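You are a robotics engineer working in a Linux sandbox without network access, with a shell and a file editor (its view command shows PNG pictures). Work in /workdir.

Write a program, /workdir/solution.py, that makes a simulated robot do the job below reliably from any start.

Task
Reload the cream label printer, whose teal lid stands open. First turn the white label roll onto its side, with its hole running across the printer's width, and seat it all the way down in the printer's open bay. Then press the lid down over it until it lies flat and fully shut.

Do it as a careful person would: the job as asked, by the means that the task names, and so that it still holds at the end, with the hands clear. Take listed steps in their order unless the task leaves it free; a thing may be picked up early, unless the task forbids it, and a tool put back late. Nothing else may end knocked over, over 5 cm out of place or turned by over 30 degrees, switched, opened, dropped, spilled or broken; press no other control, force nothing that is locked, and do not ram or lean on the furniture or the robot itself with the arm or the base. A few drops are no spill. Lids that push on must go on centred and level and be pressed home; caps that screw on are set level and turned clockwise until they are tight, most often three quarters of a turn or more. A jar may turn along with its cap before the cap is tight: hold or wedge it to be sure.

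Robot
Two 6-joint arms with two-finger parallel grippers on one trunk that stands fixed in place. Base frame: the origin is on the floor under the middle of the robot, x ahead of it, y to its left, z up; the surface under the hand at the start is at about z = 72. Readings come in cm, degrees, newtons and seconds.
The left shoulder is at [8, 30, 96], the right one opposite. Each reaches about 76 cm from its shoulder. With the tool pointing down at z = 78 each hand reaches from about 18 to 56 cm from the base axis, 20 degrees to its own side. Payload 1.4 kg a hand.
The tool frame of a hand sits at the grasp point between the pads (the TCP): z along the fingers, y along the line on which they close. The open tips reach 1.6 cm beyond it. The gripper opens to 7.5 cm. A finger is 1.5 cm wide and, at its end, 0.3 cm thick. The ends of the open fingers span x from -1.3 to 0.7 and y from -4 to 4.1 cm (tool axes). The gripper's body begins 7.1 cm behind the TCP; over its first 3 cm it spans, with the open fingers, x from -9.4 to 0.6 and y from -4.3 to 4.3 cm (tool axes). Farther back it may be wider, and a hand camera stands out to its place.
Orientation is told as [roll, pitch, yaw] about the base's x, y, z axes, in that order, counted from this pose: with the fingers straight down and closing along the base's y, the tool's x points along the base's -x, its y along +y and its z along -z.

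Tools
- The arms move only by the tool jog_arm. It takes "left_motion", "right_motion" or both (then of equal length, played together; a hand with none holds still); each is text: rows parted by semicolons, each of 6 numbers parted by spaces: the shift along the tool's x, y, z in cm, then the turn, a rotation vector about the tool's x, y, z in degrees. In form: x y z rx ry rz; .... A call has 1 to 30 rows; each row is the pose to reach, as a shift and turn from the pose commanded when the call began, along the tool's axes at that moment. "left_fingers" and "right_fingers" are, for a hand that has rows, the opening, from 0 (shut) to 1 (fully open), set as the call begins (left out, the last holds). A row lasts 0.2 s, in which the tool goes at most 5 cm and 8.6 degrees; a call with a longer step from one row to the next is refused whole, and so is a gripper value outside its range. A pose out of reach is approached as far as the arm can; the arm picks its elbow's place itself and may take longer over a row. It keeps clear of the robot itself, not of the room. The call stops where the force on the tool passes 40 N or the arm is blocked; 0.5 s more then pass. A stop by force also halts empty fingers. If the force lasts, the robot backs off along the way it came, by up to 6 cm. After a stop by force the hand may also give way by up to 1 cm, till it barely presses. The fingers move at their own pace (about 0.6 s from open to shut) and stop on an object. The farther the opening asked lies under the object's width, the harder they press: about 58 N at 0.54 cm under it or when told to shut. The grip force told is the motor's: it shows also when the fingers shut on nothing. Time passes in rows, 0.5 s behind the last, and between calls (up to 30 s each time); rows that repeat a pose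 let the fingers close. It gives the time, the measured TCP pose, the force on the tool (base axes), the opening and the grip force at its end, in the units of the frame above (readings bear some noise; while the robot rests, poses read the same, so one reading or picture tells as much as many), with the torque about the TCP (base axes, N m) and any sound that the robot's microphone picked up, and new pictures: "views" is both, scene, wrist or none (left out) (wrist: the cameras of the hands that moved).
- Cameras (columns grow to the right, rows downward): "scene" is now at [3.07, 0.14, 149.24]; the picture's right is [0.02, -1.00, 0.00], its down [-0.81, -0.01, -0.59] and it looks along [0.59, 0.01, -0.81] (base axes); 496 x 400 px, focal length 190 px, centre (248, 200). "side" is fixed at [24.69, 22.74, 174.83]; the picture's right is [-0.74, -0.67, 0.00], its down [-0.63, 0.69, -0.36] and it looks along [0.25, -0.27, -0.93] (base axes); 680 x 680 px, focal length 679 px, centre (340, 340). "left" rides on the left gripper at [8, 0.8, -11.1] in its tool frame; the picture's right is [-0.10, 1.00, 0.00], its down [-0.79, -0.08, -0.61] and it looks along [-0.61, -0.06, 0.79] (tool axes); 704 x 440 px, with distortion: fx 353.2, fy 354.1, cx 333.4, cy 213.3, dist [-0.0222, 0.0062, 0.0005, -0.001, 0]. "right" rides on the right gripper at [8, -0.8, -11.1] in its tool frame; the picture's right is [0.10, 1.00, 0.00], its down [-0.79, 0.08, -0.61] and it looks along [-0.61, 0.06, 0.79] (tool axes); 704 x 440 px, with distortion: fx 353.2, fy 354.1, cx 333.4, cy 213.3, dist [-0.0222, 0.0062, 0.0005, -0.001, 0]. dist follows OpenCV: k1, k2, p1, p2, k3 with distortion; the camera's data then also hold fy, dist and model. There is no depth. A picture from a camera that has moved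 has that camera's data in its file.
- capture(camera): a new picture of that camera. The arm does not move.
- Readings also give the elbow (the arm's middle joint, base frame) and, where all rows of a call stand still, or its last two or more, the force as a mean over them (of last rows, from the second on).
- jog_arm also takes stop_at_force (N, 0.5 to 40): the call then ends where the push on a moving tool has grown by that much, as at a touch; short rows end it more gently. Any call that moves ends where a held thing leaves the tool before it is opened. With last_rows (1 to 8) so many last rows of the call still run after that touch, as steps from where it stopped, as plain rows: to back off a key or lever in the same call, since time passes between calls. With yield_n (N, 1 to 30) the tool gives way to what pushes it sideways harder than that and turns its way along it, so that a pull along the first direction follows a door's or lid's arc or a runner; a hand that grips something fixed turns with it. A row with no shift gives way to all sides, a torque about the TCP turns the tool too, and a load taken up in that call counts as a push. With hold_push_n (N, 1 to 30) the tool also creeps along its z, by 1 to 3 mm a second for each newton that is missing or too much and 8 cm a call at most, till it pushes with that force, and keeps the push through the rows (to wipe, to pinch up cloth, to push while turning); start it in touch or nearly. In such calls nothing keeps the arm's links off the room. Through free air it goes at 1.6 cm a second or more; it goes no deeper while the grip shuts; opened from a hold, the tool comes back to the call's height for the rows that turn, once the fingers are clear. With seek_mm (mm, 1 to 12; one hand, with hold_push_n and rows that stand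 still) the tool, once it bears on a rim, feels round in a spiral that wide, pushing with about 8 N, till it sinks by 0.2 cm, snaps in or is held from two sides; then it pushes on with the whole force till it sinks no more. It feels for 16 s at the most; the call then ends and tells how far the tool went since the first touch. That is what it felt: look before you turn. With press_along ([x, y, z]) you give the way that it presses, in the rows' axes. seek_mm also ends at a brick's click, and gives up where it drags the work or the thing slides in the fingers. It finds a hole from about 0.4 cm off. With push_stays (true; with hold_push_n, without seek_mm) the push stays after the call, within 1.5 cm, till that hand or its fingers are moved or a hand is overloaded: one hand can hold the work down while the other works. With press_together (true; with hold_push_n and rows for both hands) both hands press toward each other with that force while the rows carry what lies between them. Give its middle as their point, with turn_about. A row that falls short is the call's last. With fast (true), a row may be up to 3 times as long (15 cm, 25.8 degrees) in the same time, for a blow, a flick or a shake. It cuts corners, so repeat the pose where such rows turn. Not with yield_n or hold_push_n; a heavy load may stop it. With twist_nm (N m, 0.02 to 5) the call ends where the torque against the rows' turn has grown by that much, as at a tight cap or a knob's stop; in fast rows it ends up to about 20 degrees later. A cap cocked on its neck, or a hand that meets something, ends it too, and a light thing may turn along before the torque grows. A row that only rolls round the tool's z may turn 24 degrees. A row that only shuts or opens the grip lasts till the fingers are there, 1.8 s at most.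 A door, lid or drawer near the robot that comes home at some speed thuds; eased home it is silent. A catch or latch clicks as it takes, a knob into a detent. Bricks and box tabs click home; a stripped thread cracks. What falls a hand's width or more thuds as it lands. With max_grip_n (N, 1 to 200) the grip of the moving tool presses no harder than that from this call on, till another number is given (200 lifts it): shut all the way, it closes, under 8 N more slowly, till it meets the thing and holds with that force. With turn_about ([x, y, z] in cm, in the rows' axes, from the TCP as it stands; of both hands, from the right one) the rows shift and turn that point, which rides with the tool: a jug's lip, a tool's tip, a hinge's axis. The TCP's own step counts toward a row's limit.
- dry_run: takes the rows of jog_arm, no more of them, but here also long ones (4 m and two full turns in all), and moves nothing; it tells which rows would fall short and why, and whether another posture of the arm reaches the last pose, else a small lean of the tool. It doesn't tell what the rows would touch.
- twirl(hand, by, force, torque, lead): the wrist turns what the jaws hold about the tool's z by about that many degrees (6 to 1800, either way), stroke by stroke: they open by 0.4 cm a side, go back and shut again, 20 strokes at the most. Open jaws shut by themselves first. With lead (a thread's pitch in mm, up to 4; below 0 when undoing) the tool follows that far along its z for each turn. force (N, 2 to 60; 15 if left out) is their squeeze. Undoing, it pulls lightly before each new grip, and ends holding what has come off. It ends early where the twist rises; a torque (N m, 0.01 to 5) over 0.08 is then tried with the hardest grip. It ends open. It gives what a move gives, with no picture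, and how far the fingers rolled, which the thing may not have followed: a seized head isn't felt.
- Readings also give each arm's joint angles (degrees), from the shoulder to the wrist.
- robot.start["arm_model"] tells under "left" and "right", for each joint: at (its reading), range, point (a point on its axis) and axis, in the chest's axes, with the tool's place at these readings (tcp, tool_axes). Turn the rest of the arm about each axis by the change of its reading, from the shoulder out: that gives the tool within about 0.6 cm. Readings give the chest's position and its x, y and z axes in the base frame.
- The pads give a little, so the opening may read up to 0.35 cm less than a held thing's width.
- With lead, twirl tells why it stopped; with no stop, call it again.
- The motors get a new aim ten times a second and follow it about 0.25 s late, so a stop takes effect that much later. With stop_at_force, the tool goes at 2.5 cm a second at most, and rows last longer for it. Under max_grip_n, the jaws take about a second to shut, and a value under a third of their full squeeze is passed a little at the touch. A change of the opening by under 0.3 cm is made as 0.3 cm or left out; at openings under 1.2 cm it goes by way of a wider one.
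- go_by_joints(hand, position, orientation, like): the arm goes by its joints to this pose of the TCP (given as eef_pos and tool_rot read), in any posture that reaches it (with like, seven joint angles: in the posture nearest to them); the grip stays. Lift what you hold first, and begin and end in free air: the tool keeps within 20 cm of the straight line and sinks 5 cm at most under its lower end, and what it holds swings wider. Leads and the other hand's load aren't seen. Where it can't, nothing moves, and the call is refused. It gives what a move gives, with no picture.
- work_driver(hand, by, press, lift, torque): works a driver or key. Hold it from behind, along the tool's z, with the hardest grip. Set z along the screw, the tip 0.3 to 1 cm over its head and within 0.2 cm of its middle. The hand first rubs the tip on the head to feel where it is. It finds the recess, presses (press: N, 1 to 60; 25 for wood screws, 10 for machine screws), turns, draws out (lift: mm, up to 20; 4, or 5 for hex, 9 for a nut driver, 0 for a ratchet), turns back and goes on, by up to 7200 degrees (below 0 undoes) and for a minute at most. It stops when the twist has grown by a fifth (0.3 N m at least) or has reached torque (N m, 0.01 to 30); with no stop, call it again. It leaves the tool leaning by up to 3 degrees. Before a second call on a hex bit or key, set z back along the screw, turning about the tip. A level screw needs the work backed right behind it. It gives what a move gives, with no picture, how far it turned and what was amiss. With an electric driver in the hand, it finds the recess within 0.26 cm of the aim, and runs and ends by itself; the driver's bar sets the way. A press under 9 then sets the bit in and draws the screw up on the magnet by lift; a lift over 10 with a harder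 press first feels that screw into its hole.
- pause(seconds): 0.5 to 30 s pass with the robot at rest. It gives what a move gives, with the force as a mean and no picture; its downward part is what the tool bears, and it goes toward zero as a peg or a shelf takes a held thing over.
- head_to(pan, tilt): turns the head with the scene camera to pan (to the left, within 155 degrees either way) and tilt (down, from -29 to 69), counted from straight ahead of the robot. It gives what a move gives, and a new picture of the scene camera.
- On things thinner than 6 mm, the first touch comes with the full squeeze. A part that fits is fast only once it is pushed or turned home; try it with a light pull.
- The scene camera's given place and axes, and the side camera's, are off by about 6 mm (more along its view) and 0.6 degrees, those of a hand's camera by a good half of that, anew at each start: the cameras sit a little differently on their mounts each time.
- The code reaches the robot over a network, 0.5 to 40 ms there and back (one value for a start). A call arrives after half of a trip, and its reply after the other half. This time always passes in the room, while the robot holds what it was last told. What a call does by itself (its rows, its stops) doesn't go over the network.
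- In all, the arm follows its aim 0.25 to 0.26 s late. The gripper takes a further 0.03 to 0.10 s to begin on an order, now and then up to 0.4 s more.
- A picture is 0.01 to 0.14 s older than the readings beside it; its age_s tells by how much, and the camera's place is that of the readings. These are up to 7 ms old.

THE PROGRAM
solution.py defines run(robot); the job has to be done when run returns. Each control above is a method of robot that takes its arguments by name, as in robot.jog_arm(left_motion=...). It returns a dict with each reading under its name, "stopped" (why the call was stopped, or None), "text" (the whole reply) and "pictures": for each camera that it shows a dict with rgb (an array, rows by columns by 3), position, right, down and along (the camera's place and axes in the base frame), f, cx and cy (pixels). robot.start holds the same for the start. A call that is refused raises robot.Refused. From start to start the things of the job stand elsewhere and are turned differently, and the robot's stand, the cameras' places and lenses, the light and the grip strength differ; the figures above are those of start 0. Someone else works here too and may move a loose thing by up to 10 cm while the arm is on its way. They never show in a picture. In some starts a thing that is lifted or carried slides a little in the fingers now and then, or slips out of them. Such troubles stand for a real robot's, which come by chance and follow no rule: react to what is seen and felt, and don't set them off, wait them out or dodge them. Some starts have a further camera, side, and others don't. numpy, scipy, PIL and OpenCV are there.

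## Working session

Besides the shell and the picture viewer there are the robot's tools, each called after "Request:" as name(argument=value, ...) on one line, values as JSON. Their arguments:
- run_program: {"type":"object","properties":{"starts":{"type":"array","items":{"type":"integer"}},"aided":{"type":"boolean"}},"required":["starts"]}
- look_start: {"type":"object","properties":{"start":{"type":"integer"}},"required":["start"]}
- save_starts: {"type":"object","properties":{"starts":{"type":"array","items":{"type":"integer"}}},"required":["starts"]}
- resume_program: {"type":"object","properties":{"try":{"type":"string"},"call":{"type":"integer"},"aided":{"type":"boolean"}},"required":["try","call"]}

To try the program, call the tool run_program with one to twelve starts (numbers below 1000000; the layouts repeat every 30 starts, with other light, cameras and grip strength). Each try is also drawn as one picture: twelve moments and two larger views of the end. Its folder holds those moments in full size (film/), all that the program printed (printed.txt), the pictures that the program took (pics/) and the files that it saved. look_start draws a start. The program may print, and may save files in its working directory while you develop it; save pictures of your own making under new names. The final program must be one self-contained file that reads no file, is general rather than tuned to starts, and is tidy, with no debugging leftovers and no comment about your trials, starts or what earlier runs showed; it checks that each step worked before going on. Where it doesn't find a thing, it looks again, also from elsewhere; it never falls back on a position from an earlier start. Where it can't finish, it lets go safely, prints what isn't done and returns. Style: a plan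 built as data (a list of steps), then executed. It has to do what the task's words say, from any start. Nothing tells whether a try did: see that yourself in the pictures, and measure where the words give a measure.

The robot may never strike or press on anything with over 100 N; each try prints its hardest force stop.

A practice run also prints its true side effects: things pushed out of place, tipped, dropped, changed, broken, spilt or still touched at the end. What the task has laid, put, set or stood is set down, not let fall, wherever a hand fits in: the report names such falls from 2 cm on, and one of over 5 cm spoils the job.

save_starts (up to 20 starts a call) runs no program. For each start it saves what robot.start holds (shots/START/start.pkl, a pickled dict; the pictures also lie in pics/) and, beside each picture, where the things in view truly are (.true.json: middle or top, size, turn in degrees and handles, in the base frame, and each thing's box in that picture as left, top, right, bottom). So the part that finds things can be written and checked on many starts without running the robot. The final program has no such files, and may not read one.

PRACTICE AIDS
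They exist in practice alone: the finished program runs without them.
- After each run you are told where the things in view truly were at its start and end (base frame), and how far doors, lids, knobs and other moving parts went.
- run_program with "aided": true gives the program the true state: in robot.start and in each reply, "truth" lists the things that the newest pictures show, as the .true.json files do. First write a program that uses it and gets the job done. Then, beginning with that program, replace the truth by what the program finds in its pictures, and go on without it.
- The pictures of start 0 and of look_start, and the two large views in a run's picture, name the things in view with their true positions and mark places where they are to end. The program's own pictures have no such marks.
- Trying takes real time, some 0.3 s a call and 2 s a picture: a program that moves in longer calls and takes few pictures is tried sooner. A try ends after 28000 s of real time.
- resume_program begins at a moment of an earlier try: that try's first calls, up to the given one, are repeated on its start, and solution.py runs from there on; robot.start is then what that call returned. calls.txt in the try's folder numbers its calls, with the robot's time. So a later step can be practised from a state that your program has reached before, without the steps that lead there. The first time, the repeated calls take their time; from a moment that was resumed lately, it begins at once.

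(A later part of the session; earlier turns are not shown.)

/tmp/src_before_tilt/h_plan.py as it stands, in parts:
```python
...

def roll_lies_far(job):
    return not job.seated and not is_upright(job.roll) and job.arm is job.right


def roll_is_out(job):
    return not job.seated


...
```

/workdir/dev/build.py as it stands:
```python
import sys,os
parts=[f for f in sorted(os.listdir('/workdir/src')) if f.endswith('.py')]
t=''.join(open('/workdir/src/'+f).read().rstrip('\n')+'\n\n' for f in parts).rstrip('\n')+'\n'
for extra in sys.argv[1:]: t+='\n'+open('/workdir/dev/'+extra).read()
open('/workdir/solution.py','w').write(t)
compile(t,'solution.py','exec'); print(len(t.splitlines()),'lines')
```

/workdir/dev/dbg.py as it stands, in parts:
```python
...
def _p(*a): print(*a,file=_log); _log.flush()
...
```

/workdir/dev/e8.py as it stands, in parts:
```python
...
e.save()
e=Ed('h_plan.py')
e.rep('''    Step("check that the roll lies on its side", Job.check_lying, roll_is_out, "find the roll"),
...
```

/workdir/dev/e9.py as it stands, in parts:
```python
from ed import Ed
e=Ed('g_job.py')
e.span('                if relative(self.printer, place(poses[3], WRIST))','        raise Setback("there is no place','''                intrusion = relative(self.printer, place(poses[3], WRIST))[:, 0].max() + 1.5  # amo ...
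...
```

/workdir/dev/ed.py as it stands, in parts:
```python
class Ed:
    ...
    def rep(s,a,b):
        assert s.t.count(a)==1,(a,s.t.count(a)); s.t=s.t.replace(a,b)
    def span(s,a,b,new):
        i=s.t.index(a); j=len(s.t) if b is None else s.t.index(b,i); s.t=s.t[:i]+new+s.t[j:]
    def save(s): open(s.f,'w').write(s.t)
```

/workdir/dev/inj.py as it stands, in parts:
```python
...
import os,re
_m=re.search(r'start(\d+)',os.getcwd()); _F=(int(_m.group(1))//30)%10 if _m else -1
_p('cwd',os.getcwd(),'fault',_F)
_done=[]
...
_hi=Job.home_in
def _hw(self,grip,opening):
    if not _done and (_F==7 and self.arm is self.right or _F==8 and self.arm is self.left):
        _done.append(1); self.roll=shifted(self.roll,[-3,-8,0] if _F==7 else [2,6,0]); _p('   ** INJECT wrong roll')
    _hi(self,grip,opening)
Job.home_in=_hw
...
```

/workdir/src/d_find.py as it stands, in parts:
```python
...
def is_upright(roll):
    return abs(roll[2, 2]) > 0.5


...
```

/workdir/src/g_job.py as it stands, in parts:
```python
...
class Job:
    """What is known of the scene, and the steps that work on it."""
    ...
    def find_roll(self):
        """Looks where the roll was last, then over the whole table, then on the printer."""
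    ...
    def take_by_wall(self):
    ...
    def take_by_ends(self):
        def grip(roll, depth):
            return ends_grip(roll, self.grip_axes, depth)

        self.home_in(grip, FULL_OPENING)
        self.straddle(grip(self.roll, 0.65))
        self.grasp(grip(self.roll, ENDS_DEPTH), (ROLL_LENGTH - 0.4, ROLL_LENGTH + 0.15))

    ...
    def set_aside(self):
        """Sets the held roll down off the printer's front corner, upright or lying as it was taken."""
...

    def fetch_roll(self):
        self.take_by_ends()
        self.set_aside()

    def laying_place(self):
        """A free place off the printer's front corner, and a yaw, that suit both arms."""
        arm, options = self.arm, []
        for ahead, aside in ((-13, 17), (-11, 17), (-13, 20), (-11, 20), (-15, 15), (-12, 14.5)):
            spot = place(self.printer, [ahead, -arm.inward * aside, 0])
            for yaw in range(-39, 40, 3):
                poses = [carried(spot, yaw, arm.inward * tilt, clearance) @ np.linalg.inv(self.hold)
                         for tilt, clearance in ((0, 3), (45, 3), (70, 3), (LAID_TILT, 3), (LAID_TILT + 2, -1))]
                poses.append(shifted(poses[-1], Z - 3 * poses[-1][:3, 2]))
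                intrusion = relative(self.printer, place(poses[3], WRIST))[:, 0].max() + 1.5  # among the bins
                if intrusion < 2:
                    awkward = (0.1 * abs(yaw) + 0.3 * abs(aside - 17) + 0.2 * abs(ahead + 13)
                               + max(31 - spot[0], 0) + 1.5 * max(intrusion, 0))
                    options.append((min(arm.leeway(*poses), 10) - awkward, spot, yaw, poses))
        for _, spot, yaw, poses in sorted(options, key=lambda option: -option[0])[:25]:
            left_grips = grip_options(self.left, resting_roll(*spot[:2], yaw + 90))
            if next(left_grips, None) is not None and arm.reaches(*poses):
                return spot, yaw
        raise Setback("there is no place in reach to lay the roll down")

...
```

Request:
run_program(starts=[3032,3062,3122], aided=true)

```text
start 3032: the program crashed; ended at 8 s after 8 calls; force stops 0; side effects: none; picture: runs/027_start3032/film.png
truly, at the start (base frame, cm): label roll middle [38.5, -11.7, 75.6], turned -57.0 degrees; roll bay top [51.5, 12.0, 73.2], turned -90.0 degrees; printer lid middle [62.5, 12.0, 87.9], turned to 100.0 degrees (shut 0.0, open 100.0); scrubbing brush middle [55.7, 28.0, 76.2], turned 0.0 degrees; sponge middle [54.0, 38.0, 73.6]; label printer middle [46.0, 12.0, 76.2], turned -90.0 degrees; label printer cord middle [59.2, 25.6, 76.9]; print button middle [39.8, 7.8, 81.4], slid to -0.0 (shut 0.0, open 0.3); pulp punnet middle [60.0, -27.0, 75.2], turned -92.0 degrees; lot card middle [35.0, -50.0, 72.0], turned -90.0 degrees; sweet potato middle [60.0, -41.1, 74.2], turned 6.0 degrees; stamp drawer middle [36.8, -32.0, 59.3], slid to 0.0 (shut 0.0, open 38.0); sweet potato middle [60.0, -47.6, 74.3], turned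 2.0 degrees; red cull tub middle [59.5, -8.0, 78.0], turned -90.0 degrees; spray bottle middle [70.0, 39.0, 85.5], turned -90.0 degrees; label drawer middle [36.8, 14.5, 59.3], slid to 0.0 (shut 0.0, open 38.0)
truly, at the end (base frame, cm): label roll middle [38.5, -11.7, 75.6], turned -57.0 degrees; roll bay top [51.5, 12.0, 73.2], turned -90.0 degrees; printer lid middle [62.5, 12.0, 87.9], turned to 100.0 degrees (shut 0.0, open 100.0); print button middle [39.8, 7.8, 81.4], slid to -0.0 (shut 0.0, open 0.3); red cull tub middle [59.5, -8.0, 78.0], turned -90.0 degrees; sponge middle [54.0, 38.0, 73.6]; scrubbing brush middle [55.7, 28.0, 76.2], turned 0.0 degrees; label printer middle [46.0, 12.0, 76.2], turned -90.0 degrees; pulp punnet middle [60.0, -27.0, 75.2], turned -92.0 degrees; label printer cord middle [59.2, 25.6, 76.9]; stamp drawer middle [36.8, -32.0, 59.3], slid to 0.0 (shut 0.0, open 38.0); spray bottle middle [70.0, 39.0, 85.5], turned -90.0 degrees; sweet potato middle [60.0, -41.1, 74.2], turned 6.0 degrees; label drawer middle [36.8, 14.5, 59.3], slid to 0.0 (shut 0.0, open 38.0); label printer plug middle [70.0, 26.0, 74.1], turned -90.0 degrees; lot card middle [35.0, -50.0, 72.0], turned -90.0 degrees
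truly, parts that move: printer lid turns from 0 (shut) to 100 (open) degrees: 100 at the start, 100 to 100 on the way, 100 at the end; print button slides from 0 (shut) to 3 (open) mm: -0 at the start, -0 to -0 on the way, -0 at the end; stamp drawer slides from 0 (shut) to 380 (open) mm: 0 at the start, 0 to 0 on the way, 0 at the end; label drawer slides from 0 (shut) to 380 (open) mm: 0 at the start, 0 to 0 on the way, 0 at the end
Traceback (most recent call last):
  File "solution.py", line 1344, in run
    def run(robot): _run(_Spy(robot))
                    ~~~~^^^^^^^^^^^^^
  File "solution.py", line 1259, in run
    step.action(job)
    ~~~~~~~~~~~^^^^^
  File "solution.py", line 1338, in act
    try: st.action(job)
         ~~~~~~~~~^^^^^
  File "solution.py", line 1009, in take_by_wall
    self.home_in(grip, WALL_OPENING, hole)
    ~~~~~~~~~~~~^^^^^^^^^^^^^^^^^^^^^^^^^^
TypeError: _hw() takes 3 positional arguments but 4 were given

start 3062: the program crashed; ended at 8 s after 8 calls; force stops 0; side effects: none; picture: runs/027_start3062/film.png
truly, at the start (base frame, cm): label roll middle [38.5, -11.7, 75.6], turned -57.0 degrees; roll bay top [51.5, 12.0, 73.2], turned -90.0 degrees; printer lid middle [62.5, 12.0, 87.9], turned to 100.0 degrees (shut 0.0, open 100.0); scrubbing brush middle [55.7, 28.0, 76.2], turned 0.0 degrees; sponge middle [54.0, 38.0, 73.6]; label printer middle [46.0, 12.0, 76.2], turned -90.0 degrees; label printer cord middle [59.2, 25.6, 76.9]; print button middle [39.8, 7.8, 81.4], slid to -0.0 (shut 0.0, open 0.3); pulp punnet middle [60.0, -27.0, 75.2], turned -92.0 degrees; lot card middle [35.0, -50.0, 72.0], turned -90.0 degrees; sweet potato middle [60.0, -41.1, 74.2], turned 6.0 degrees; stamp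 drawer middle [36.8, -32.0, 59.3], slid to 0.0 (shut 0.0, open 38.0); sweet potato middle [60.0, -47.6, 74.3], turned 2.0 degrees; red cull tub middle [59.5, -8.0, 78.0], turned -90.0 degrees; spray bottle middle [70.0, 39.0, 85.5], turned -90.0 degrees; label drawer middle [36.8, 14.5, 59.3], slid to 0.0 (shut 0.0, open 38.0)
truly, at the end (base frame, cm): label roll middle [38.5, -11.7, 75.6], turned -57.0 degrees; roll bay top [51.5, 12.0, 73.2], turned -90.0 degrees; printer lid middle [62.5, 12.0, 87.9], turned to 100.0 degrees (shut 0.0, open 100.0); print button middle [39.8, 7.8, 81.4], slid to -0.0 (shut 0.0, open 0.3); red cull tub middle [59.5, -8.0, 78.0], turned -90.0 degrees; sponge middle [54.0, 38.0, 73.6]; scrubbing brush middle [55.7, 28.0, 76.2], turned 0.0 degrees; label printer middle [46.0, 12.0, 76.2], turned -90.0 degrees; label printer cord middle [59.2, 25.6, 76.9]; pulp punnet middle [60.0, -27.0, 75.2], turned -92.0 degrees; stamp drawer middle [36.8, -32.0, 59.3], slid to 0.0 (shut 0.0, open 38.0); spray bottle middle [70.0, 39.0, 85.5], turned -90.0 degrees; label drawer middle [36.8, 14.5, 59.3], slid to 0.0 (shut 0.0, open 38.0); sweet potato middle [60.0, -41.1, 74.2], turned 6.0 degrees; label printer plug middle [70.0, 26.0, 74.1], turned -90.0 degrees; lot card middle [35.0, -50.0, 72.0], turned -90.0 degrees
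truly, parts that move: printer lid turns from 0 (shut) to 100 (open) degrees: 100 at the start, 100 to 100 on the way, 100 at the end; print button slides from 0 (shut) to 3 (open) mm: -0 at the start, -0 to -0 on the way, -0 at the end; stamp drawer slides from 0 (shut) to 380 (open) mm: 0 at the start, 0 to 0 on the way, 0 at the end; label drawer slides from 0 (shut) to 380 (open) mm: 0 at the start, 0 to 0 on the way, 0 at the end
Traceback (most recent call last):
  File "solution.py", line 1344, in run
    def run(robot): _run(_Spy(robot))
                    ~~~~^^^^^^^^^^^^^
  File "solution.py", line 1259, in run
    step.action(job)
    ~~~~~~~~~~~^^^^^
  File "solution.py", line 1338, in act
    try: st.action(job)
         ~~~~~~~~~^^^^^
  File "solution.py", line 1009, in take_by_wall
    self.home_in(grip, WALL_OPENING, hole)
    ~~~~~~~~~~~~^^^^^^^^^^^^^^^^^^^^^^^^^^
TypeError: _hw() takes 3 positional arguments but 4 were given

start 3122: the program crashed; ended at 8 s after 8 calls; force stops 0; side effects: none; picture: runs/027_start3122/film.png
truly, at the start (base frame, cm): label roll middle [38.5, -11.7, 75.6], turned -57.0 degrees; roll bay top [51.5, 12.0, 73.2], turned -90.0 degrees; printer lid middle [62.5, 12.0, 87.9], turned to 100.0 degrees (shut 0.0, open 100.0); scrubbing brush middle [55.7, 28.0, 76.2], turned 0.0 degrees; sponge middle [54.0, 38.0, 73.6]; label printer middle [46.0, 12.0, 76.2], turned -90.0 degrees; label printer cord middle [59.2, 25.6, 76.9]; print button middle [39.8, 7.8, 81.4], slid to -0.0 (shut 0.0, open 0.3); pulp punnet middle [60.0, -27.0, 75.2], turned -92.0 degrees; lot card middle [35.0, -50.0, 72.0], turned -90.0 degrees; sweet potato middle [60.0, -41.1, 74.2], turned 6.0 degrees; stamp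 drawer middle [36.8, -32.0, 59.3], slid to 0.0 (shut 0.0, open 38.0); sweet potato middle [60.0, -47.6, 74.3], turned 2.0 degrees; red cull tub middle [59.5, -8.0, 78.0], turned -90.0 degrees; spray bottle middle [70.0, 39.0, 85.5], turned -90.0 degrees; label drawer middle [36.8, 14.5, 59.3], slid to 0.0 (shut 0.0, open 38.0)
truly, at the end (base frame, cm): label roll middle [38.5, -11.7, 75.6], turned -57.0 degrees; roll bay top [51.5, 12.0, 73.2], turned -90.0 degrees; printer lid middle [62.5, 12.0, 87.9], turned to 100.0 degrees (shut 0.0, open 100.0); print button middle [39.8, 7.8, 81.4], slid to -0.0 (shut 0.0, open 0.3); red cull tub middle [59.5, -8.0, 78.0], turned -90.0 degrees; sponge middle [54.0, 38.0, 73.6]; scrubbing brush middle [55.7, 28.0, 76.2], turned 0.0 degrees; label printer middle [46.0, 12.0, 76.2], turned -90.0 degrees; pulp punnet middle [60.0, -27.0, 75.2], turned -92.0 degrees; label printer cord middle [59.2, 25.6, 76.9]; stamp drawer middle [36.8, -32.0, 59.3], slid to 0.0 (shut 0.0, open 38.0); spray bottle trigger middle [70.0, 42.7, 94.5], turned to -0.0 degrees (shut 0.0, open 20.0); spray bottle middle [70.0, 39.0, 85.5], turned -90.0 degrees; sweet potato middle [60.0, -41.1, 74.2], turned 6.0 degrees; label drawer middle [36.8, 14.5, 59.3], slid to 0.0 (shut 0.0, open 38.0); lot card middle [35.0, -50.0, 72.0], turned -90.0 degrees
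truly, parts that move: printer lid turns from 0 (shut) to 100 (open) degrees: 100 at the start, 100 to 100 on the way, 100 at the end; print button slides from 0 (shut) to 3 (open) mm: -0 at the start, -0 to -0 on the way, -0 at the end; stamp drawer slides from 0 (shut) to 380 (open) mm: 0 at the start, 0 to 0 on the way, 0 at the end; label drawer slides from 0 (shut) to 380 (open) mm: 0 at the start, 0 to 0 on the way, 0 at the end; spray bottle trigger turns from 0 (shut) to 20 (open) degrees: -0 at the start, -0 to -0 on the way, -0 at the end
Traceback (most recent call last):
  File "solution.py", line 1344, in run
    def run(robot): _run(_Spy(robot))
                    ~~~~^^^^^^^^^^^^^
  File "solution.py", line 1259, in run
    step.action(job)
    ~~~~~~~~~~~^^^^^
  File "solution.py", line 1338, in act
    try: st.action(job)
         ~~~~~~~~~^^^^^
  File "solution.py", line 1009, in take_by_wall
    self.home_in(grip, WALL_OPENING, hole)
    ~~~~~~~~~~~~^^^^^^^^^^^^^^^^^^^^^^^^^^
TypeError: _hw() takes 3 positional arguments but 4 were given
```

```bash
cd /workdir && sed -i 's/def _hw(self,grip,opening):/def _hw(self,grip,*opening):/; s/_hi(self,grip,opening)/_hi(self,grip,*opening)/' dev/inj.py && python3 dev/build.py dbg.py inj.py
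```

```text
1378 lines
```

Request:
run_program(starts=[3032,3062,3122], aided=true)

```text
start 3032: the program ran to its end; ended at 202 s after 192 calls; force stops 0; side effects: none; picture: runs/028_start3032/film.png
truly, at the start (base frame, cm): label roll middle [38.5, -11.7, 75.6], turned -57.0 degrees; roll bay top [51.5, 12.0, 73.2], turned -90.0 degrees; printer lid middle [62.5, 12.0, 87.9], turned to 100.0 degrees (shut 0.0, open 100.0); scrubbing brush middle [55.7, 28.0, 76.2], turned 0.0 degrees; sponge middle [54.0, 38.0, 73.6]; label printer middle [46.0, 12.0, 76.2], turned -90.0 degrees; label printer cord middle [59.2, 25.6, 76.9]; print button middle [39.8, 7.8, 81.4], slid to -0.0 (shut 0.0, open 0.3); pulp punnet middle [60.0, -27.0, 75.2], turned -92.0 degrees; lot card middle [35.0, -50.0, 72.0], turned -90.0 degrees; sweet potato middle [60.0, -41.1, 74.2], turned 6.0 degrees; stamp drawer middle [36.8, -32.0, 59.3], slid to 0.0 (shut 0.0, open 38.0); sweet potato middle [60.0, -47.6, 74.3], turned 2.0 degrees; red cull tub middle [59.5, -8.0, 78.0], turned -90.0 degrees; spray bottle middle [70.0, 39.0, 85.5], turned -90.0 degrees; label drawer middle [36.8, 14.5, 59.3], slid to 0.0 (shut 0.0, open 38.0)
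truly, at the end (base frame, cm): label roll middle [51.3, 11.9, 77.2], turned 0.0 degrees; roll bay top [51.5, 12.0, 73.2], turned -90.0 degrees; printer lid middle [51.5, 12.0, 82.6], turned to -0.0 degrees (shut 0.0, open 100.0); lot card middle [35.0, -50.0, 72.0], turned -90.0 degrees; sponge middle [54.0, 38.0, 73.6]; scrubbing brush middle [55.7, 28.0, 76.2], turned 0.0 degrees; print button middle [39.8, 7.8, 81.4], slid to -0.0 (shut 0.0, open 0.3); label printer cord middle [59.2, 25.6, 76.9]; sweet potato middle [60.0, -41.1, 74.2], turned 6.0 degrees; label printer middle [46.0, 12.0, 76.2], turned -90.0 degrees; pulp punnet middle [60.0, -27.0, 75.2], turned -92.0 degrees; sweet potato middle [60.0, -47.6, 74.3], turned 2.0 degrees; stamp drawer middle [36.8, -32.0, 59.3], slid to 0.0 (shut 0.0, open 38.0); sweet potato middle [60.0, -53.9, 74.3], turned -2.0 degrees; spray bottle trigger middle [70.0, 42.7, 94.5], turned to -0.0 degrees (shut 0.0, open 20.0); spray bottle middle [70.0, 39.0, 85.5], turned -90.0 degrees
truly, parts that move: printer lid turns from 0 (shut) to 100 (open) degrees: 100 at the start, -0 to 100 on the way, -0 at the end; print button slides from 0 (shut) to 3 (open) mm: -0 at the start, -0 to -0 on the way, -0 at the end; stamp drawer slides from 0 (shut) to 380 (open) mm: 0 at the start, 0 to 0 on the way, 0 at the end; label drawer slides from 0 (shut) to 380 (open) mm: 0 at the start, 0 to 0 on the way, 0 at the end; spray bottle trigger turns from 0 (shut) to 20 (open) degrees: -0 at the start, -0 to -0 on the way, -0 at the end; start button slides from 0 (shut) to 3 (open) mm: -0 at the start, -0 to -0 on the way, -0 at the end
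Could not lower the roll into the bay: injected drop.
The roll is seated and the lid is shut.

start 3062: the program ran to its end; ended at 239 s after 211 calls; force stops 0; side effects: none; picture: runs/028_start3062/film.png
truly, at the start (base frame, cm): label roll middle [38.5, -11.7, 75.6], turned -57.0 degrees; roll bay top [51.5, 12.0, 73.2], turned -90.0 degrees; printer lid middle [62.5, 12.0, 87.9], turned to 100.0 degrees (shut 0.0, open 100.0); scrubbing brush middle [55.7, 28.0, 76.2], turned 0.0 degrees; sponge middle [54.0, 38.0, 73.6]; label printer middle [46.0, 12.0, 76.2], turned -90.0 degrees; label printer cord middle [59.2, 25.6, 76.9]; print button middle [39.8, 7.8, 81.4], slid to -0.0 (shut 0.0, open 0.3); pulp punnet middle [60.0, -27.0, 75.2], turned -92.0 degrees; lot card middle [35.0, -50.0, 72.0], turned -90.0 degrees; sweet potato middle [60.0, -41.1, 74.2], turned 6.0 degrees; stamp drawer middle [36.8, -32.0, 59.3], slid to 0.0 (shut 0.0, open 38.0); sweet potato middle [60.0, -47.6, 74.3], turned 2.0 degrees; red cull tub middle [59.5, -8.0, 78.0], turned -90.0 degrees; spray bottle middle [70.0, 39.0, 85.5], turned -90.0 degrees; label drawer middle [36.8, 14.5, 59.3], slid to 0.0 (shut 0.0, open 38.0)
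truly, at the end (base frame, cm): label roll middle [51.5, 12.0, 77.2], turned 180.0 degrees; roll bay top [51.5, 12.0, 73.2], turned -90.0 degrees; printer lid middle [51.5, 12.0, 82.6], turned to -0.0 degrees (shut 0.0, open 100.0); lot card middle [35.0, -50.0, 72.0], turned -90.0 degrees; sponge middle [54.0, 38.0, 73.6]; scrubbing brush middle [55.7, 28.0, 76.2], turned 0.0 degrees; print button middle [39.8, 7.8, 81.4], slid to -0.0 (shut 0.0, open 0.3); label printer cord middle [59.2, 25.6, 76.9]; sweet potato middle [60.0, -41.1, 74.2], turned 6.0 degrees; label printer middle [46.0, 12.0, 76.2], turned -90.0 degrees; sweet potato middle [60.0, -47.6, 74.3], turned 2.0 degrees; pulp punnet middle [60.0, -27.0, 75.2], turned -92.0 degrees; stamp drawer middle [36.8, -32.0, 59.3], slid to 0.0 (shut 0.0, open 38.0); sweet potato middle [60.0, -53.9, 74.3], turned -2.0 degrees; spray bottle trigger middle [70.0, 42.7, 94.5], turned to -0.0 degrees (shut 0.0, open 20.0); spray bottle middle [70.0, 39.0, 85.5], turned -90.0 degrees
truly, parts that move: printer lid turns from 0 (shut) to 100 (open) degrees: 100 at the start, -0 to 100 on the way, -0 at the end; print button slides from 0 (shut) to 3 (open) mm: -0 at the start, -0 to -0 on the way, -0 at the end; stamp drawer slides from 0 (shut) to 380 (open) mm: 0 at the start, 0 to 0 on the way, 0 at the end; label drawer slides from 0 (shut) to 380 (open) mm: 0 at the start, 0 to 0 on the way, 0 at the end; spray bottle trigger turns from 0 (shut) to 20 (open) degrees: -0 at the start, -0 to -0 on the way, -0 at the end; start button slides from 0 (shut) to 3 (open) mm: -0 at the start, -0 to -0 on the way, -0 at the end
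Could not lower the roll into the bay: injected drop.
The roll is seated and the lid is shut.

start 3122: the program ran to its end; ended at 285 s after 278 calls; force stops 0; side effects: none; picture: runs/028_start3122/film.png
truly, at the start (base frame, cm): label roll middle [38.5, -11.7, 75.6], turned -57.0 degrees; roll bay top [51.5, 12.0, 73.2], turned -90.0 degrees; printer lid middle [62.5, 12.0, 87.9], turned to 100.0 degrees (shut 0.0, open 100.0); scrubbing brush middle [55.7, 28.0, 76.2], turned 0.0 degrees; sponge middle [54.0, 38.0, 73.6]; label printer middle [46.0, 12.0, 76.2], turned -90.0 degrees; label printer cord middle [59.2, 25.6, 76.9]; print button middle [39.8, 7.8, 81.4], slid to -0.0 (shut 0.0, open 0.3); pulp punnet middle [60.0, -27.0, 75.2], turned -92.0 degrees; lot card middle [35.0, -50.0, 72.0], turned -90.0 degrees; sweet potato middle [60.0, -41.1, 74.2], turned 6.0 degrees; stamp drawer middle [36.8, -32.0, 59.3], slid to 0.0 (shut 0.0, open 38.0); sweet potato middle [60.0, -47.6, 74.3], turned 2.0 degrees; red cull tub middle [59.5, -8.0, 78.0], turned -90.0 degrees; spray bottle middle [70.0, 39.0, 85.5], turned -90.0 degrees; label drawer middle [36.8, 14.5, 59.3], slid to 0.0 (shut 0.0, open 38.0)
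truly, at the end (base frame, cm): label roll middle [51.7, 12.0, 77.2], turned -1.0 degrees; roll bay top [51.5, 12.0, 73.2], turned -90.0 degrees; printer lid middle [51.5, 12.0, 82.6], turned to -0.0 degrees (shut 0.0, open 100.0); lot card middle [35.0, -50.0, 72.0], turned -90.0 degrees; sponge middle [54.0, 38.0, 73.6]; scrubbing brush middle [55.7, 28.0, 76.2], turned 0.0 degrees; print button middle [39.8, 7.8, 81.4], slid to -0.0 (shut 0.0, open 0.3); label printer cord middle [59.2, 25.6, 76.9]; label printer middle [46.0, 12.0, 76.2], turned -90.0 degrees; sweet potato middle [60.0, -41.1, 74.2], turned 6.0 degrees; pulp punnet middle [60.0, -27.0, 75.2], turned -92.0 degrees; sweet potato middle [60.0, -47.6, 74.3], turned 2.0 degrees; stamp drawer middle [36.8, -32.0, 59.3], slid to 0.0 (shut 0.0, open 38.0); sweet potato middle [60.0, -53.9, 74.3], turned -2.0 degrees; spray bottle trigger middle [70.0, 42.7, 94.5], turned to -0.0 degrees (shut 0.0, open 20.0); spray bottle middle [70.0, 39.0, 85.5], turned -90.0 degrees
truly, parts that move: printer lid turns from 0 (shut) to 100 (open) degrees: 100 at the start, -0 to 100 on the way, -0 at the end; print button slides from 0 (shut) to 3 (open) mm: -0 at the start, -0 to -0 on the way, -0 at the end; stamp drawer slides from 0 (shut) to 380 (open) mm: 0 at the start, 0 to 0 on the way, 0 at the end; label drawer slides from 0 (shut) to 380 (open) mm: 0 at the start, 0 to 0 on the way, 0 at the end; spray bottle trigger turns from 0 (shut) to 20 (open) degrees: -0 at the start, -0 to -0 on the way, -0 at the end
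Could not lower the roll into the bay: injected drop.
Could not lay the roll on its side: there is no place in reach to lay the roll down.
The roll is seated and the lid is shut.
```

```bash
cd /workdir && for s in 3062 3122; do echo "### $s"; sed -n '/INJECT/,$p' runs/028_start$s/trace.txt | grep -v '^   w ' | cut -c1-170 | head -${N:-36}; done
```

```text
### 3062
   ** INJECT drop at [47.55  8.78 91.47]
   SETBACK injected drop call 77
== find the roll call 79 t 90.7
   locate #15 printer_edges share 0.62 at [46.4  12.26 71.93] moved [ 0.11  0.39  0.04  0.72 -0.03 -0.09] true [46.0, 12.0, 76.2] -90.0 0
   locate #16 outline share 0.37 at [49.02 11.93 80.04] moved [-2.86 -0.07  2.92 -0.96  0.01  1.32] true [51.2, 12.1, 81.9] -165.0 41
   locate #17 outline share 0.36 at [50.68 11.08 82.53] moved [-1.21 -0.92  0.71  2.79  1.94 -1.92] true [51.2, 12.1, 81.9] -165.0 41
   locate #18 outline share 0.91 at [51.48 12.1  82.08] moved [-0.41  0.1   0.26 -4.07 -0.35 -0.33] true [51.2, 12.1, 81.9] -165.0 41
   grip for [51.48 12.1  82.08] up ('right', array([ 28., -43.,  45.]))
   locate #19 outline share 0.84 at [51.15 12.71 82.07] moved [-0.33  0.61 -0.01 -0.04 -0.06 -0.05] true [51.2, 12.1, 81.9] -165.0 41
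== take the roll by its wall call 86 t 101.1
   locate #20 outline share 0.91 at [51.68 12.82 82.33] moved [ 0.53  0.1   0.26  0.21 -0.17 -0.15] true [51.2, 12.1, 81.9] -165.0 41
   lower left -0.07 calls 2 err [ 0.08  0.09  0.07  0.3  -0.08 -0.01] lag [ 0.07  0.19 -0.62]
   locate #21 outline share 0.90 at [51.55 12.84 82.28] moved [-0.14  0.03 -0.05 -0.09  0.25  0.22] true [51.2, 12.1, 81.9] -165.0 41
   lower left 0.06 calls 4 err [ 0.03  0.21 -0.06 -0.03 -0.27 -0.16] lag [ 0.01  0.17 -0.46]
   locate #22 roll_edges share 0.81 at [51.4  12.91 82.31] moved [-0.15  0.07  0.03  1.05  0.07  0.07] true [51.1, 12.1, 81.9] -167.0 42
   locate #23 roll_edges share 0.78 at [50.94 12.44 82.84] moved [-0.   -0.01 -0.   -0.04  0.04  0.04] true [50.6, 11.7, 82.3] -167.0 40
== lay the roll on its side call 101 t 113.9
   spot [-11. -17.   0.] 3
   locate #24 roll_edges share 0.87 at [50.6  11.94 85.77] moved [0.   0.   0.   0.02 0.   0.01] true [50.2, 11.2, 85.2] -167.0 39
   locate #25 roll_edges share 0.94 at [35.32 -5.13 87.61] moved [ 0.01 -0.   -0.01 -0.04 -0.08 -0.  ] true [35.1, -5.5, 87.3] 143.0 2
   locate #26 roll_edges share 0.94 at [36.07 -5.27 78.59] moved [-0.02 -0.01  0.01  0.15  0.02  0.17] true [36.1, -5.5, 78.8] 173.0 80
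   lower left 2.25 calls 7 err [-0.03 -0.04 -2.25 -0.99  0.85 -0.64] lag [-0.16  0.11 -0.26]
   locate #27 roll_edges share 0.94 at [35.54 -5.06 75.78] moved [-0.03 -0.01 -0.4   6.76  0.31  0.72] true [35.6, -5.5, 76.1] -180.0 88
   locate #28 roll_edges share 0.92 at [35.4  -5.07 75.69] moved [-0.14 -0.01 -0.09  1.74  0.03 -0.47] true [35.5, -5.5, 76.0] -179.0 90
== find the bay call 121 t 138.7
   locate #29 printer_edges share 0.89 at [46.38 12.03 71.95] moved [-0.01  0.05  0.03  0.2  -0.13 -0.03] true [46.0, 12.0, 76.2] -90.0 0
   locate #30 printer_edges share 0.97 at [46.33 12.03 71.88] moved [-0.01  0.07 -0.05 -0.23  0.22  0.23] true [46.0, 12.0, 76.2] -90.0 0
== find the roll again call 125 t 143.4
   grip for [35.4  -5.07 76.  ] -87.93432967485376 ('left', array([ -0., -28.,   2.]))
   locate #31 roll_edges share 0.93 at [36.02 -5.81 76.65] moved [ 0.61 -0.74  0.65 -0.66 -0.02 -1.86] true [35.5, -5.5, 76.0] -180.0 90
== check that the roll lies on its side call 128 t 146.3
== take the roll by its ends call 128 t 146.3
   locate #32 roll_edges share 0.98 at [35.96 -5.58 76.37] moved [-0.06  0.1  -0.28  0.04  0.    0.02] true [35.5, -5.5, 76.0] -180.0 90
   lower left 0.04 calls 2 err [-0.01 -0.1  -0.04 -0.12 -0.16  0.05] lag [-0.01  0.03 -0.56]
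   locate #33 roll_edges share 0.97 at [35.87 -5.6  76.36] moved [-0.09 -0.01 -0.02 -0.02  0.01  0.12] true [35.5, -5.5, 76.0] -180.0 90
   lower left -0.06 calls 6 err [0.03 0.01 0.06 0.28 0.13 0.05] lag [ 0.04  0.19 -0.62]
### 3122
   ** INJECT drop at [51.34 12.31 91.48]
   SETBACK injected drop call 78
== find the roll call 80 t 89.7
   locate #16 printer_edges share 0.61 at [46.42 12.03 71.89] moved [-0.04 -0.06  0.02  0.36 -0.12 -0.39] true [46.0, 12.0, 76.2] -90.0 0
   locate #17 outline share 0.42 at [50.05 12.99 78.48] moved [-1.82  1.12  1.4  -2.65 -0.01  3.84] true [50.5, 11.7, 81.9] 102.0 134
   locate #18 outline share 0.92 at [50.77 11.61 82.01] moved [-1.1  -0.27  0.23 -0.93 -0.15  0.14] true [50.5, 11.7, 81.9] 102.0 134
   locate #19 outline share 0.37 at [50.94 11.66 80.6 ] moved [-0.93 -0.22 -1.18  4.93 -0.4  -0.34] true [50.5, 11.7, 81.9] 102.0 134
   grip for [50.77 11.61 82.01] up ('left', array([-39., -26., -28.]))
   locate #20 outline share 0.92 at [50.1  11.65 81.69] moved [-0.67  0.05 -0.32 -0.09  0.6  -0.59] true [50.5, 11.7, 81.9] 102.0 134
== take the roll by its wall call 86 t 96.8
   locate #21 outline share 0.88 at [50.26 11.52 81.74] moved [ 0.16 -0.13  0.05  0.01  0.32 -0.31] true [50.5, 11.7, 81.9] 102.0 134
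   lower left -0.06 calls 2 err [ 0.12  0.1   0.06  0.18  0.14 -0.09] lag [ 0.03 -0.1   0.17]
   locate #22 outline share 0.89 at [50.37 11.45 81.75] moved [ 0.11 -0.07  0.01  0.15 -0.24  0.25] true [50.5, 11.7, 81.9] 102.0 134
   lower left -0.03 calls 6 err [-0.02  0.03  0.03 -0.07  0.05  0.13] lag [-0.15 -0.07 -0.37]
   locate #23 roll_edges share 0.82 at [50.35 11.52 81.76] moved [-0.01  0.07  0.01  2.12  0.38 -0.43] true [50.5, 11.8, 81.9] 102.0 136
   locate #24 roll_edges share 0.86 at [50.34 11.85 82.41] moved [-0.   -0.   -0.   -0.05  0.09 -0.06] true [50.5, 12.1, 82.5] 102.0 137
== lay the roll on its side call 102 t 115.0
   dry left hand would fall short: row 5, 6, 7 (row 5: the arm would meet the robot's body; short by 1.4 cm and 12.0 degrees; no clear po
   dry left hand would fall short: row 5, 6, 7 (row 5: the arm would meet the robot's body; short by 1.6 cm and 14.0 degrees; no clear po
   dry left hand would fall short: row 5, 6, 7 (row 5: the arm would meet the robot's body; short by 1.6 cm and 14.0 degrees; no clear po
   dry left hand would fall short: row 7 (row 7: the arm would meet the robot's body; short by 2.8 cm and 0.0 degrees; no clear posture r
   dry left hand would fall short: row 5, 6, 7 (row 5: the arm would meet the robot's body; short by 1.4 cm and 12.0 degrees; no clear po
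   dry left hand would fall short: row 7 (row 7: the arm would meet the robot's body; short by 1.8 cm and 0.0 degrees; no clear posture r
   dry left hand would fall short: row 5, 6, 7 (row 5: the arm would meet the robot's body; short by 1.5 cm and 14.0 degrees; no clear po
   dry left hand would fall short: row 5, 6, 7 (row 5: the arm would meet the robot's body; short by 1.5 cm and 13.0 degrees; no clear po
   dry left hand would fall short: row 5, 6, 7 (row 5: the arm would meet the robot's body; short by 1.4 cm and 12.0 degrees; no clear po
   dry left hand would fall short: row 6, 7 (row 6: the arm would meet the robot's body; short by 3.8 cm and 2.0 degrees; no clear postur
   dry left hand would fall short: row 7 (row 7: the arm would meet the robot's body; short by 2.9 cm and 0.0 degrees; no clear posture r
   dry left hand would fall short: row 7 (row 7: the arm would meet the robot's body; short by 1.3 cm and 0.0 degrees; no clear posture r
   dry left hand would fall short: row 5, 6, 7 (row 5: the arm would meet the robot's body; short by 1.4 cm and 12.0 degrees; no clear po
   dry left hand would fall short: row 5, 6, 7 (row 5: the arm would meet the robot's body; short by 0.6 cm and 5.0 degrees; no clear pos
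   dry left hand would fall short: row 5, 6, 7 (row 5: the arm would meet the robot's body; short by 1.5 cm and 14.0 degrees; no clear po
   dry left hand would fall short: row 5, 6, 7 (row 5: the arm would meet the robot's body; short by 1.5 cm and 13.0 degrees; no clear po
   dry left hand would fall short: row 5, 6, 7 (row 5: the arm would meet the robot's body; short by 1.5 cm and 13.0 degrees; no clear po
   dry left hand would fall short: row 5, 6, 7 (row 5: the arm would meet the robot's body; short by 1.5 cm and 13.0 degrees; no clear po
   dry left hand would fall short: row 5, 6, 7 (row 5: the arm would meet the robot's body; short by 1.0 cm and 8.0 degrees; no clear pos
```

View /workdir/runs/028_start3122/film.png

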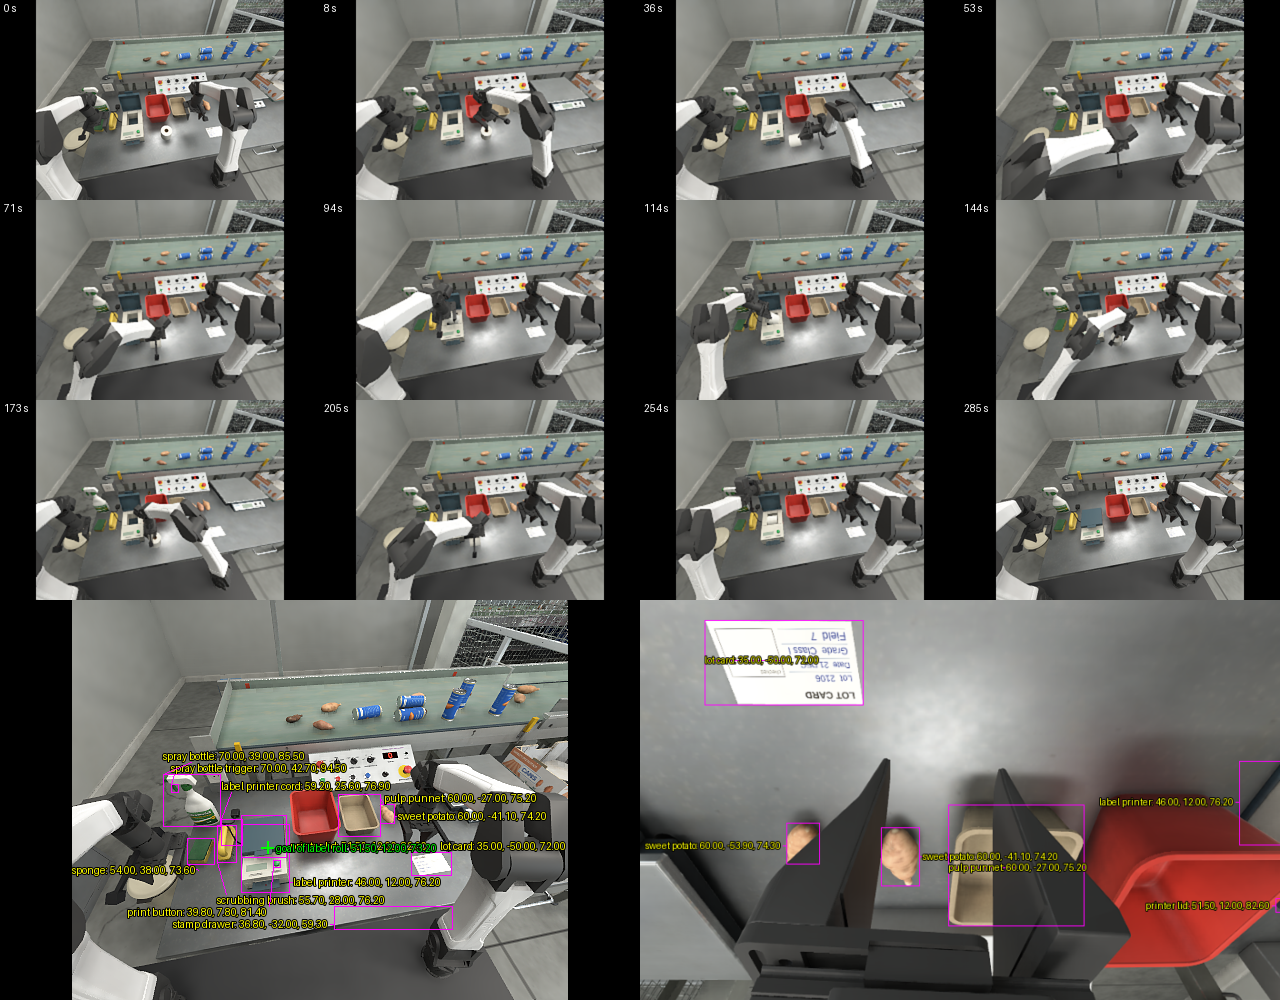

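```bash
cd /workdir/dev && python3 - <<'E'
from ed import Ed
e=Ed('g_job.py')
e.span('''    def fetch_roll''','''    def laying_place''','''    def fetch_roll(self):
        """Brings a roll that only the other hand reaches to where both do."""
        if is_upright(self.roll):
            self.take_by_wall()
        else:
            self.take_by_ends()
        self.set_aside()
        self.find_roll()

''')
e.save()
e=Ed('h_plan.py')
e.span('def roll_lies_far','def roll_is_out','''def roll_is_far(job):
    return not job.seated and job.arm is (job.left if is_upright(job.roll) else job.right)


''')
e.rep('roll_lies_far','roll_is_far')
e.save()
t=open('inj.py').read().replace('//30)%10','//30)%20')
t+='''
_lp2=Job.laying_place
def _lp2w(self):
    r=_lp2(self)
    if _F==10 and not _done: _done.append(1); _p('   ** INJECT far place'); return np.array([36,-22,72.]),10
    return r
Job.laying_place=_lp2w
'''
open('inj.py','w').write(t)
E
cd .. && python3 dev/build.py dbg.py inj.py
```

```text
1390 lines
```

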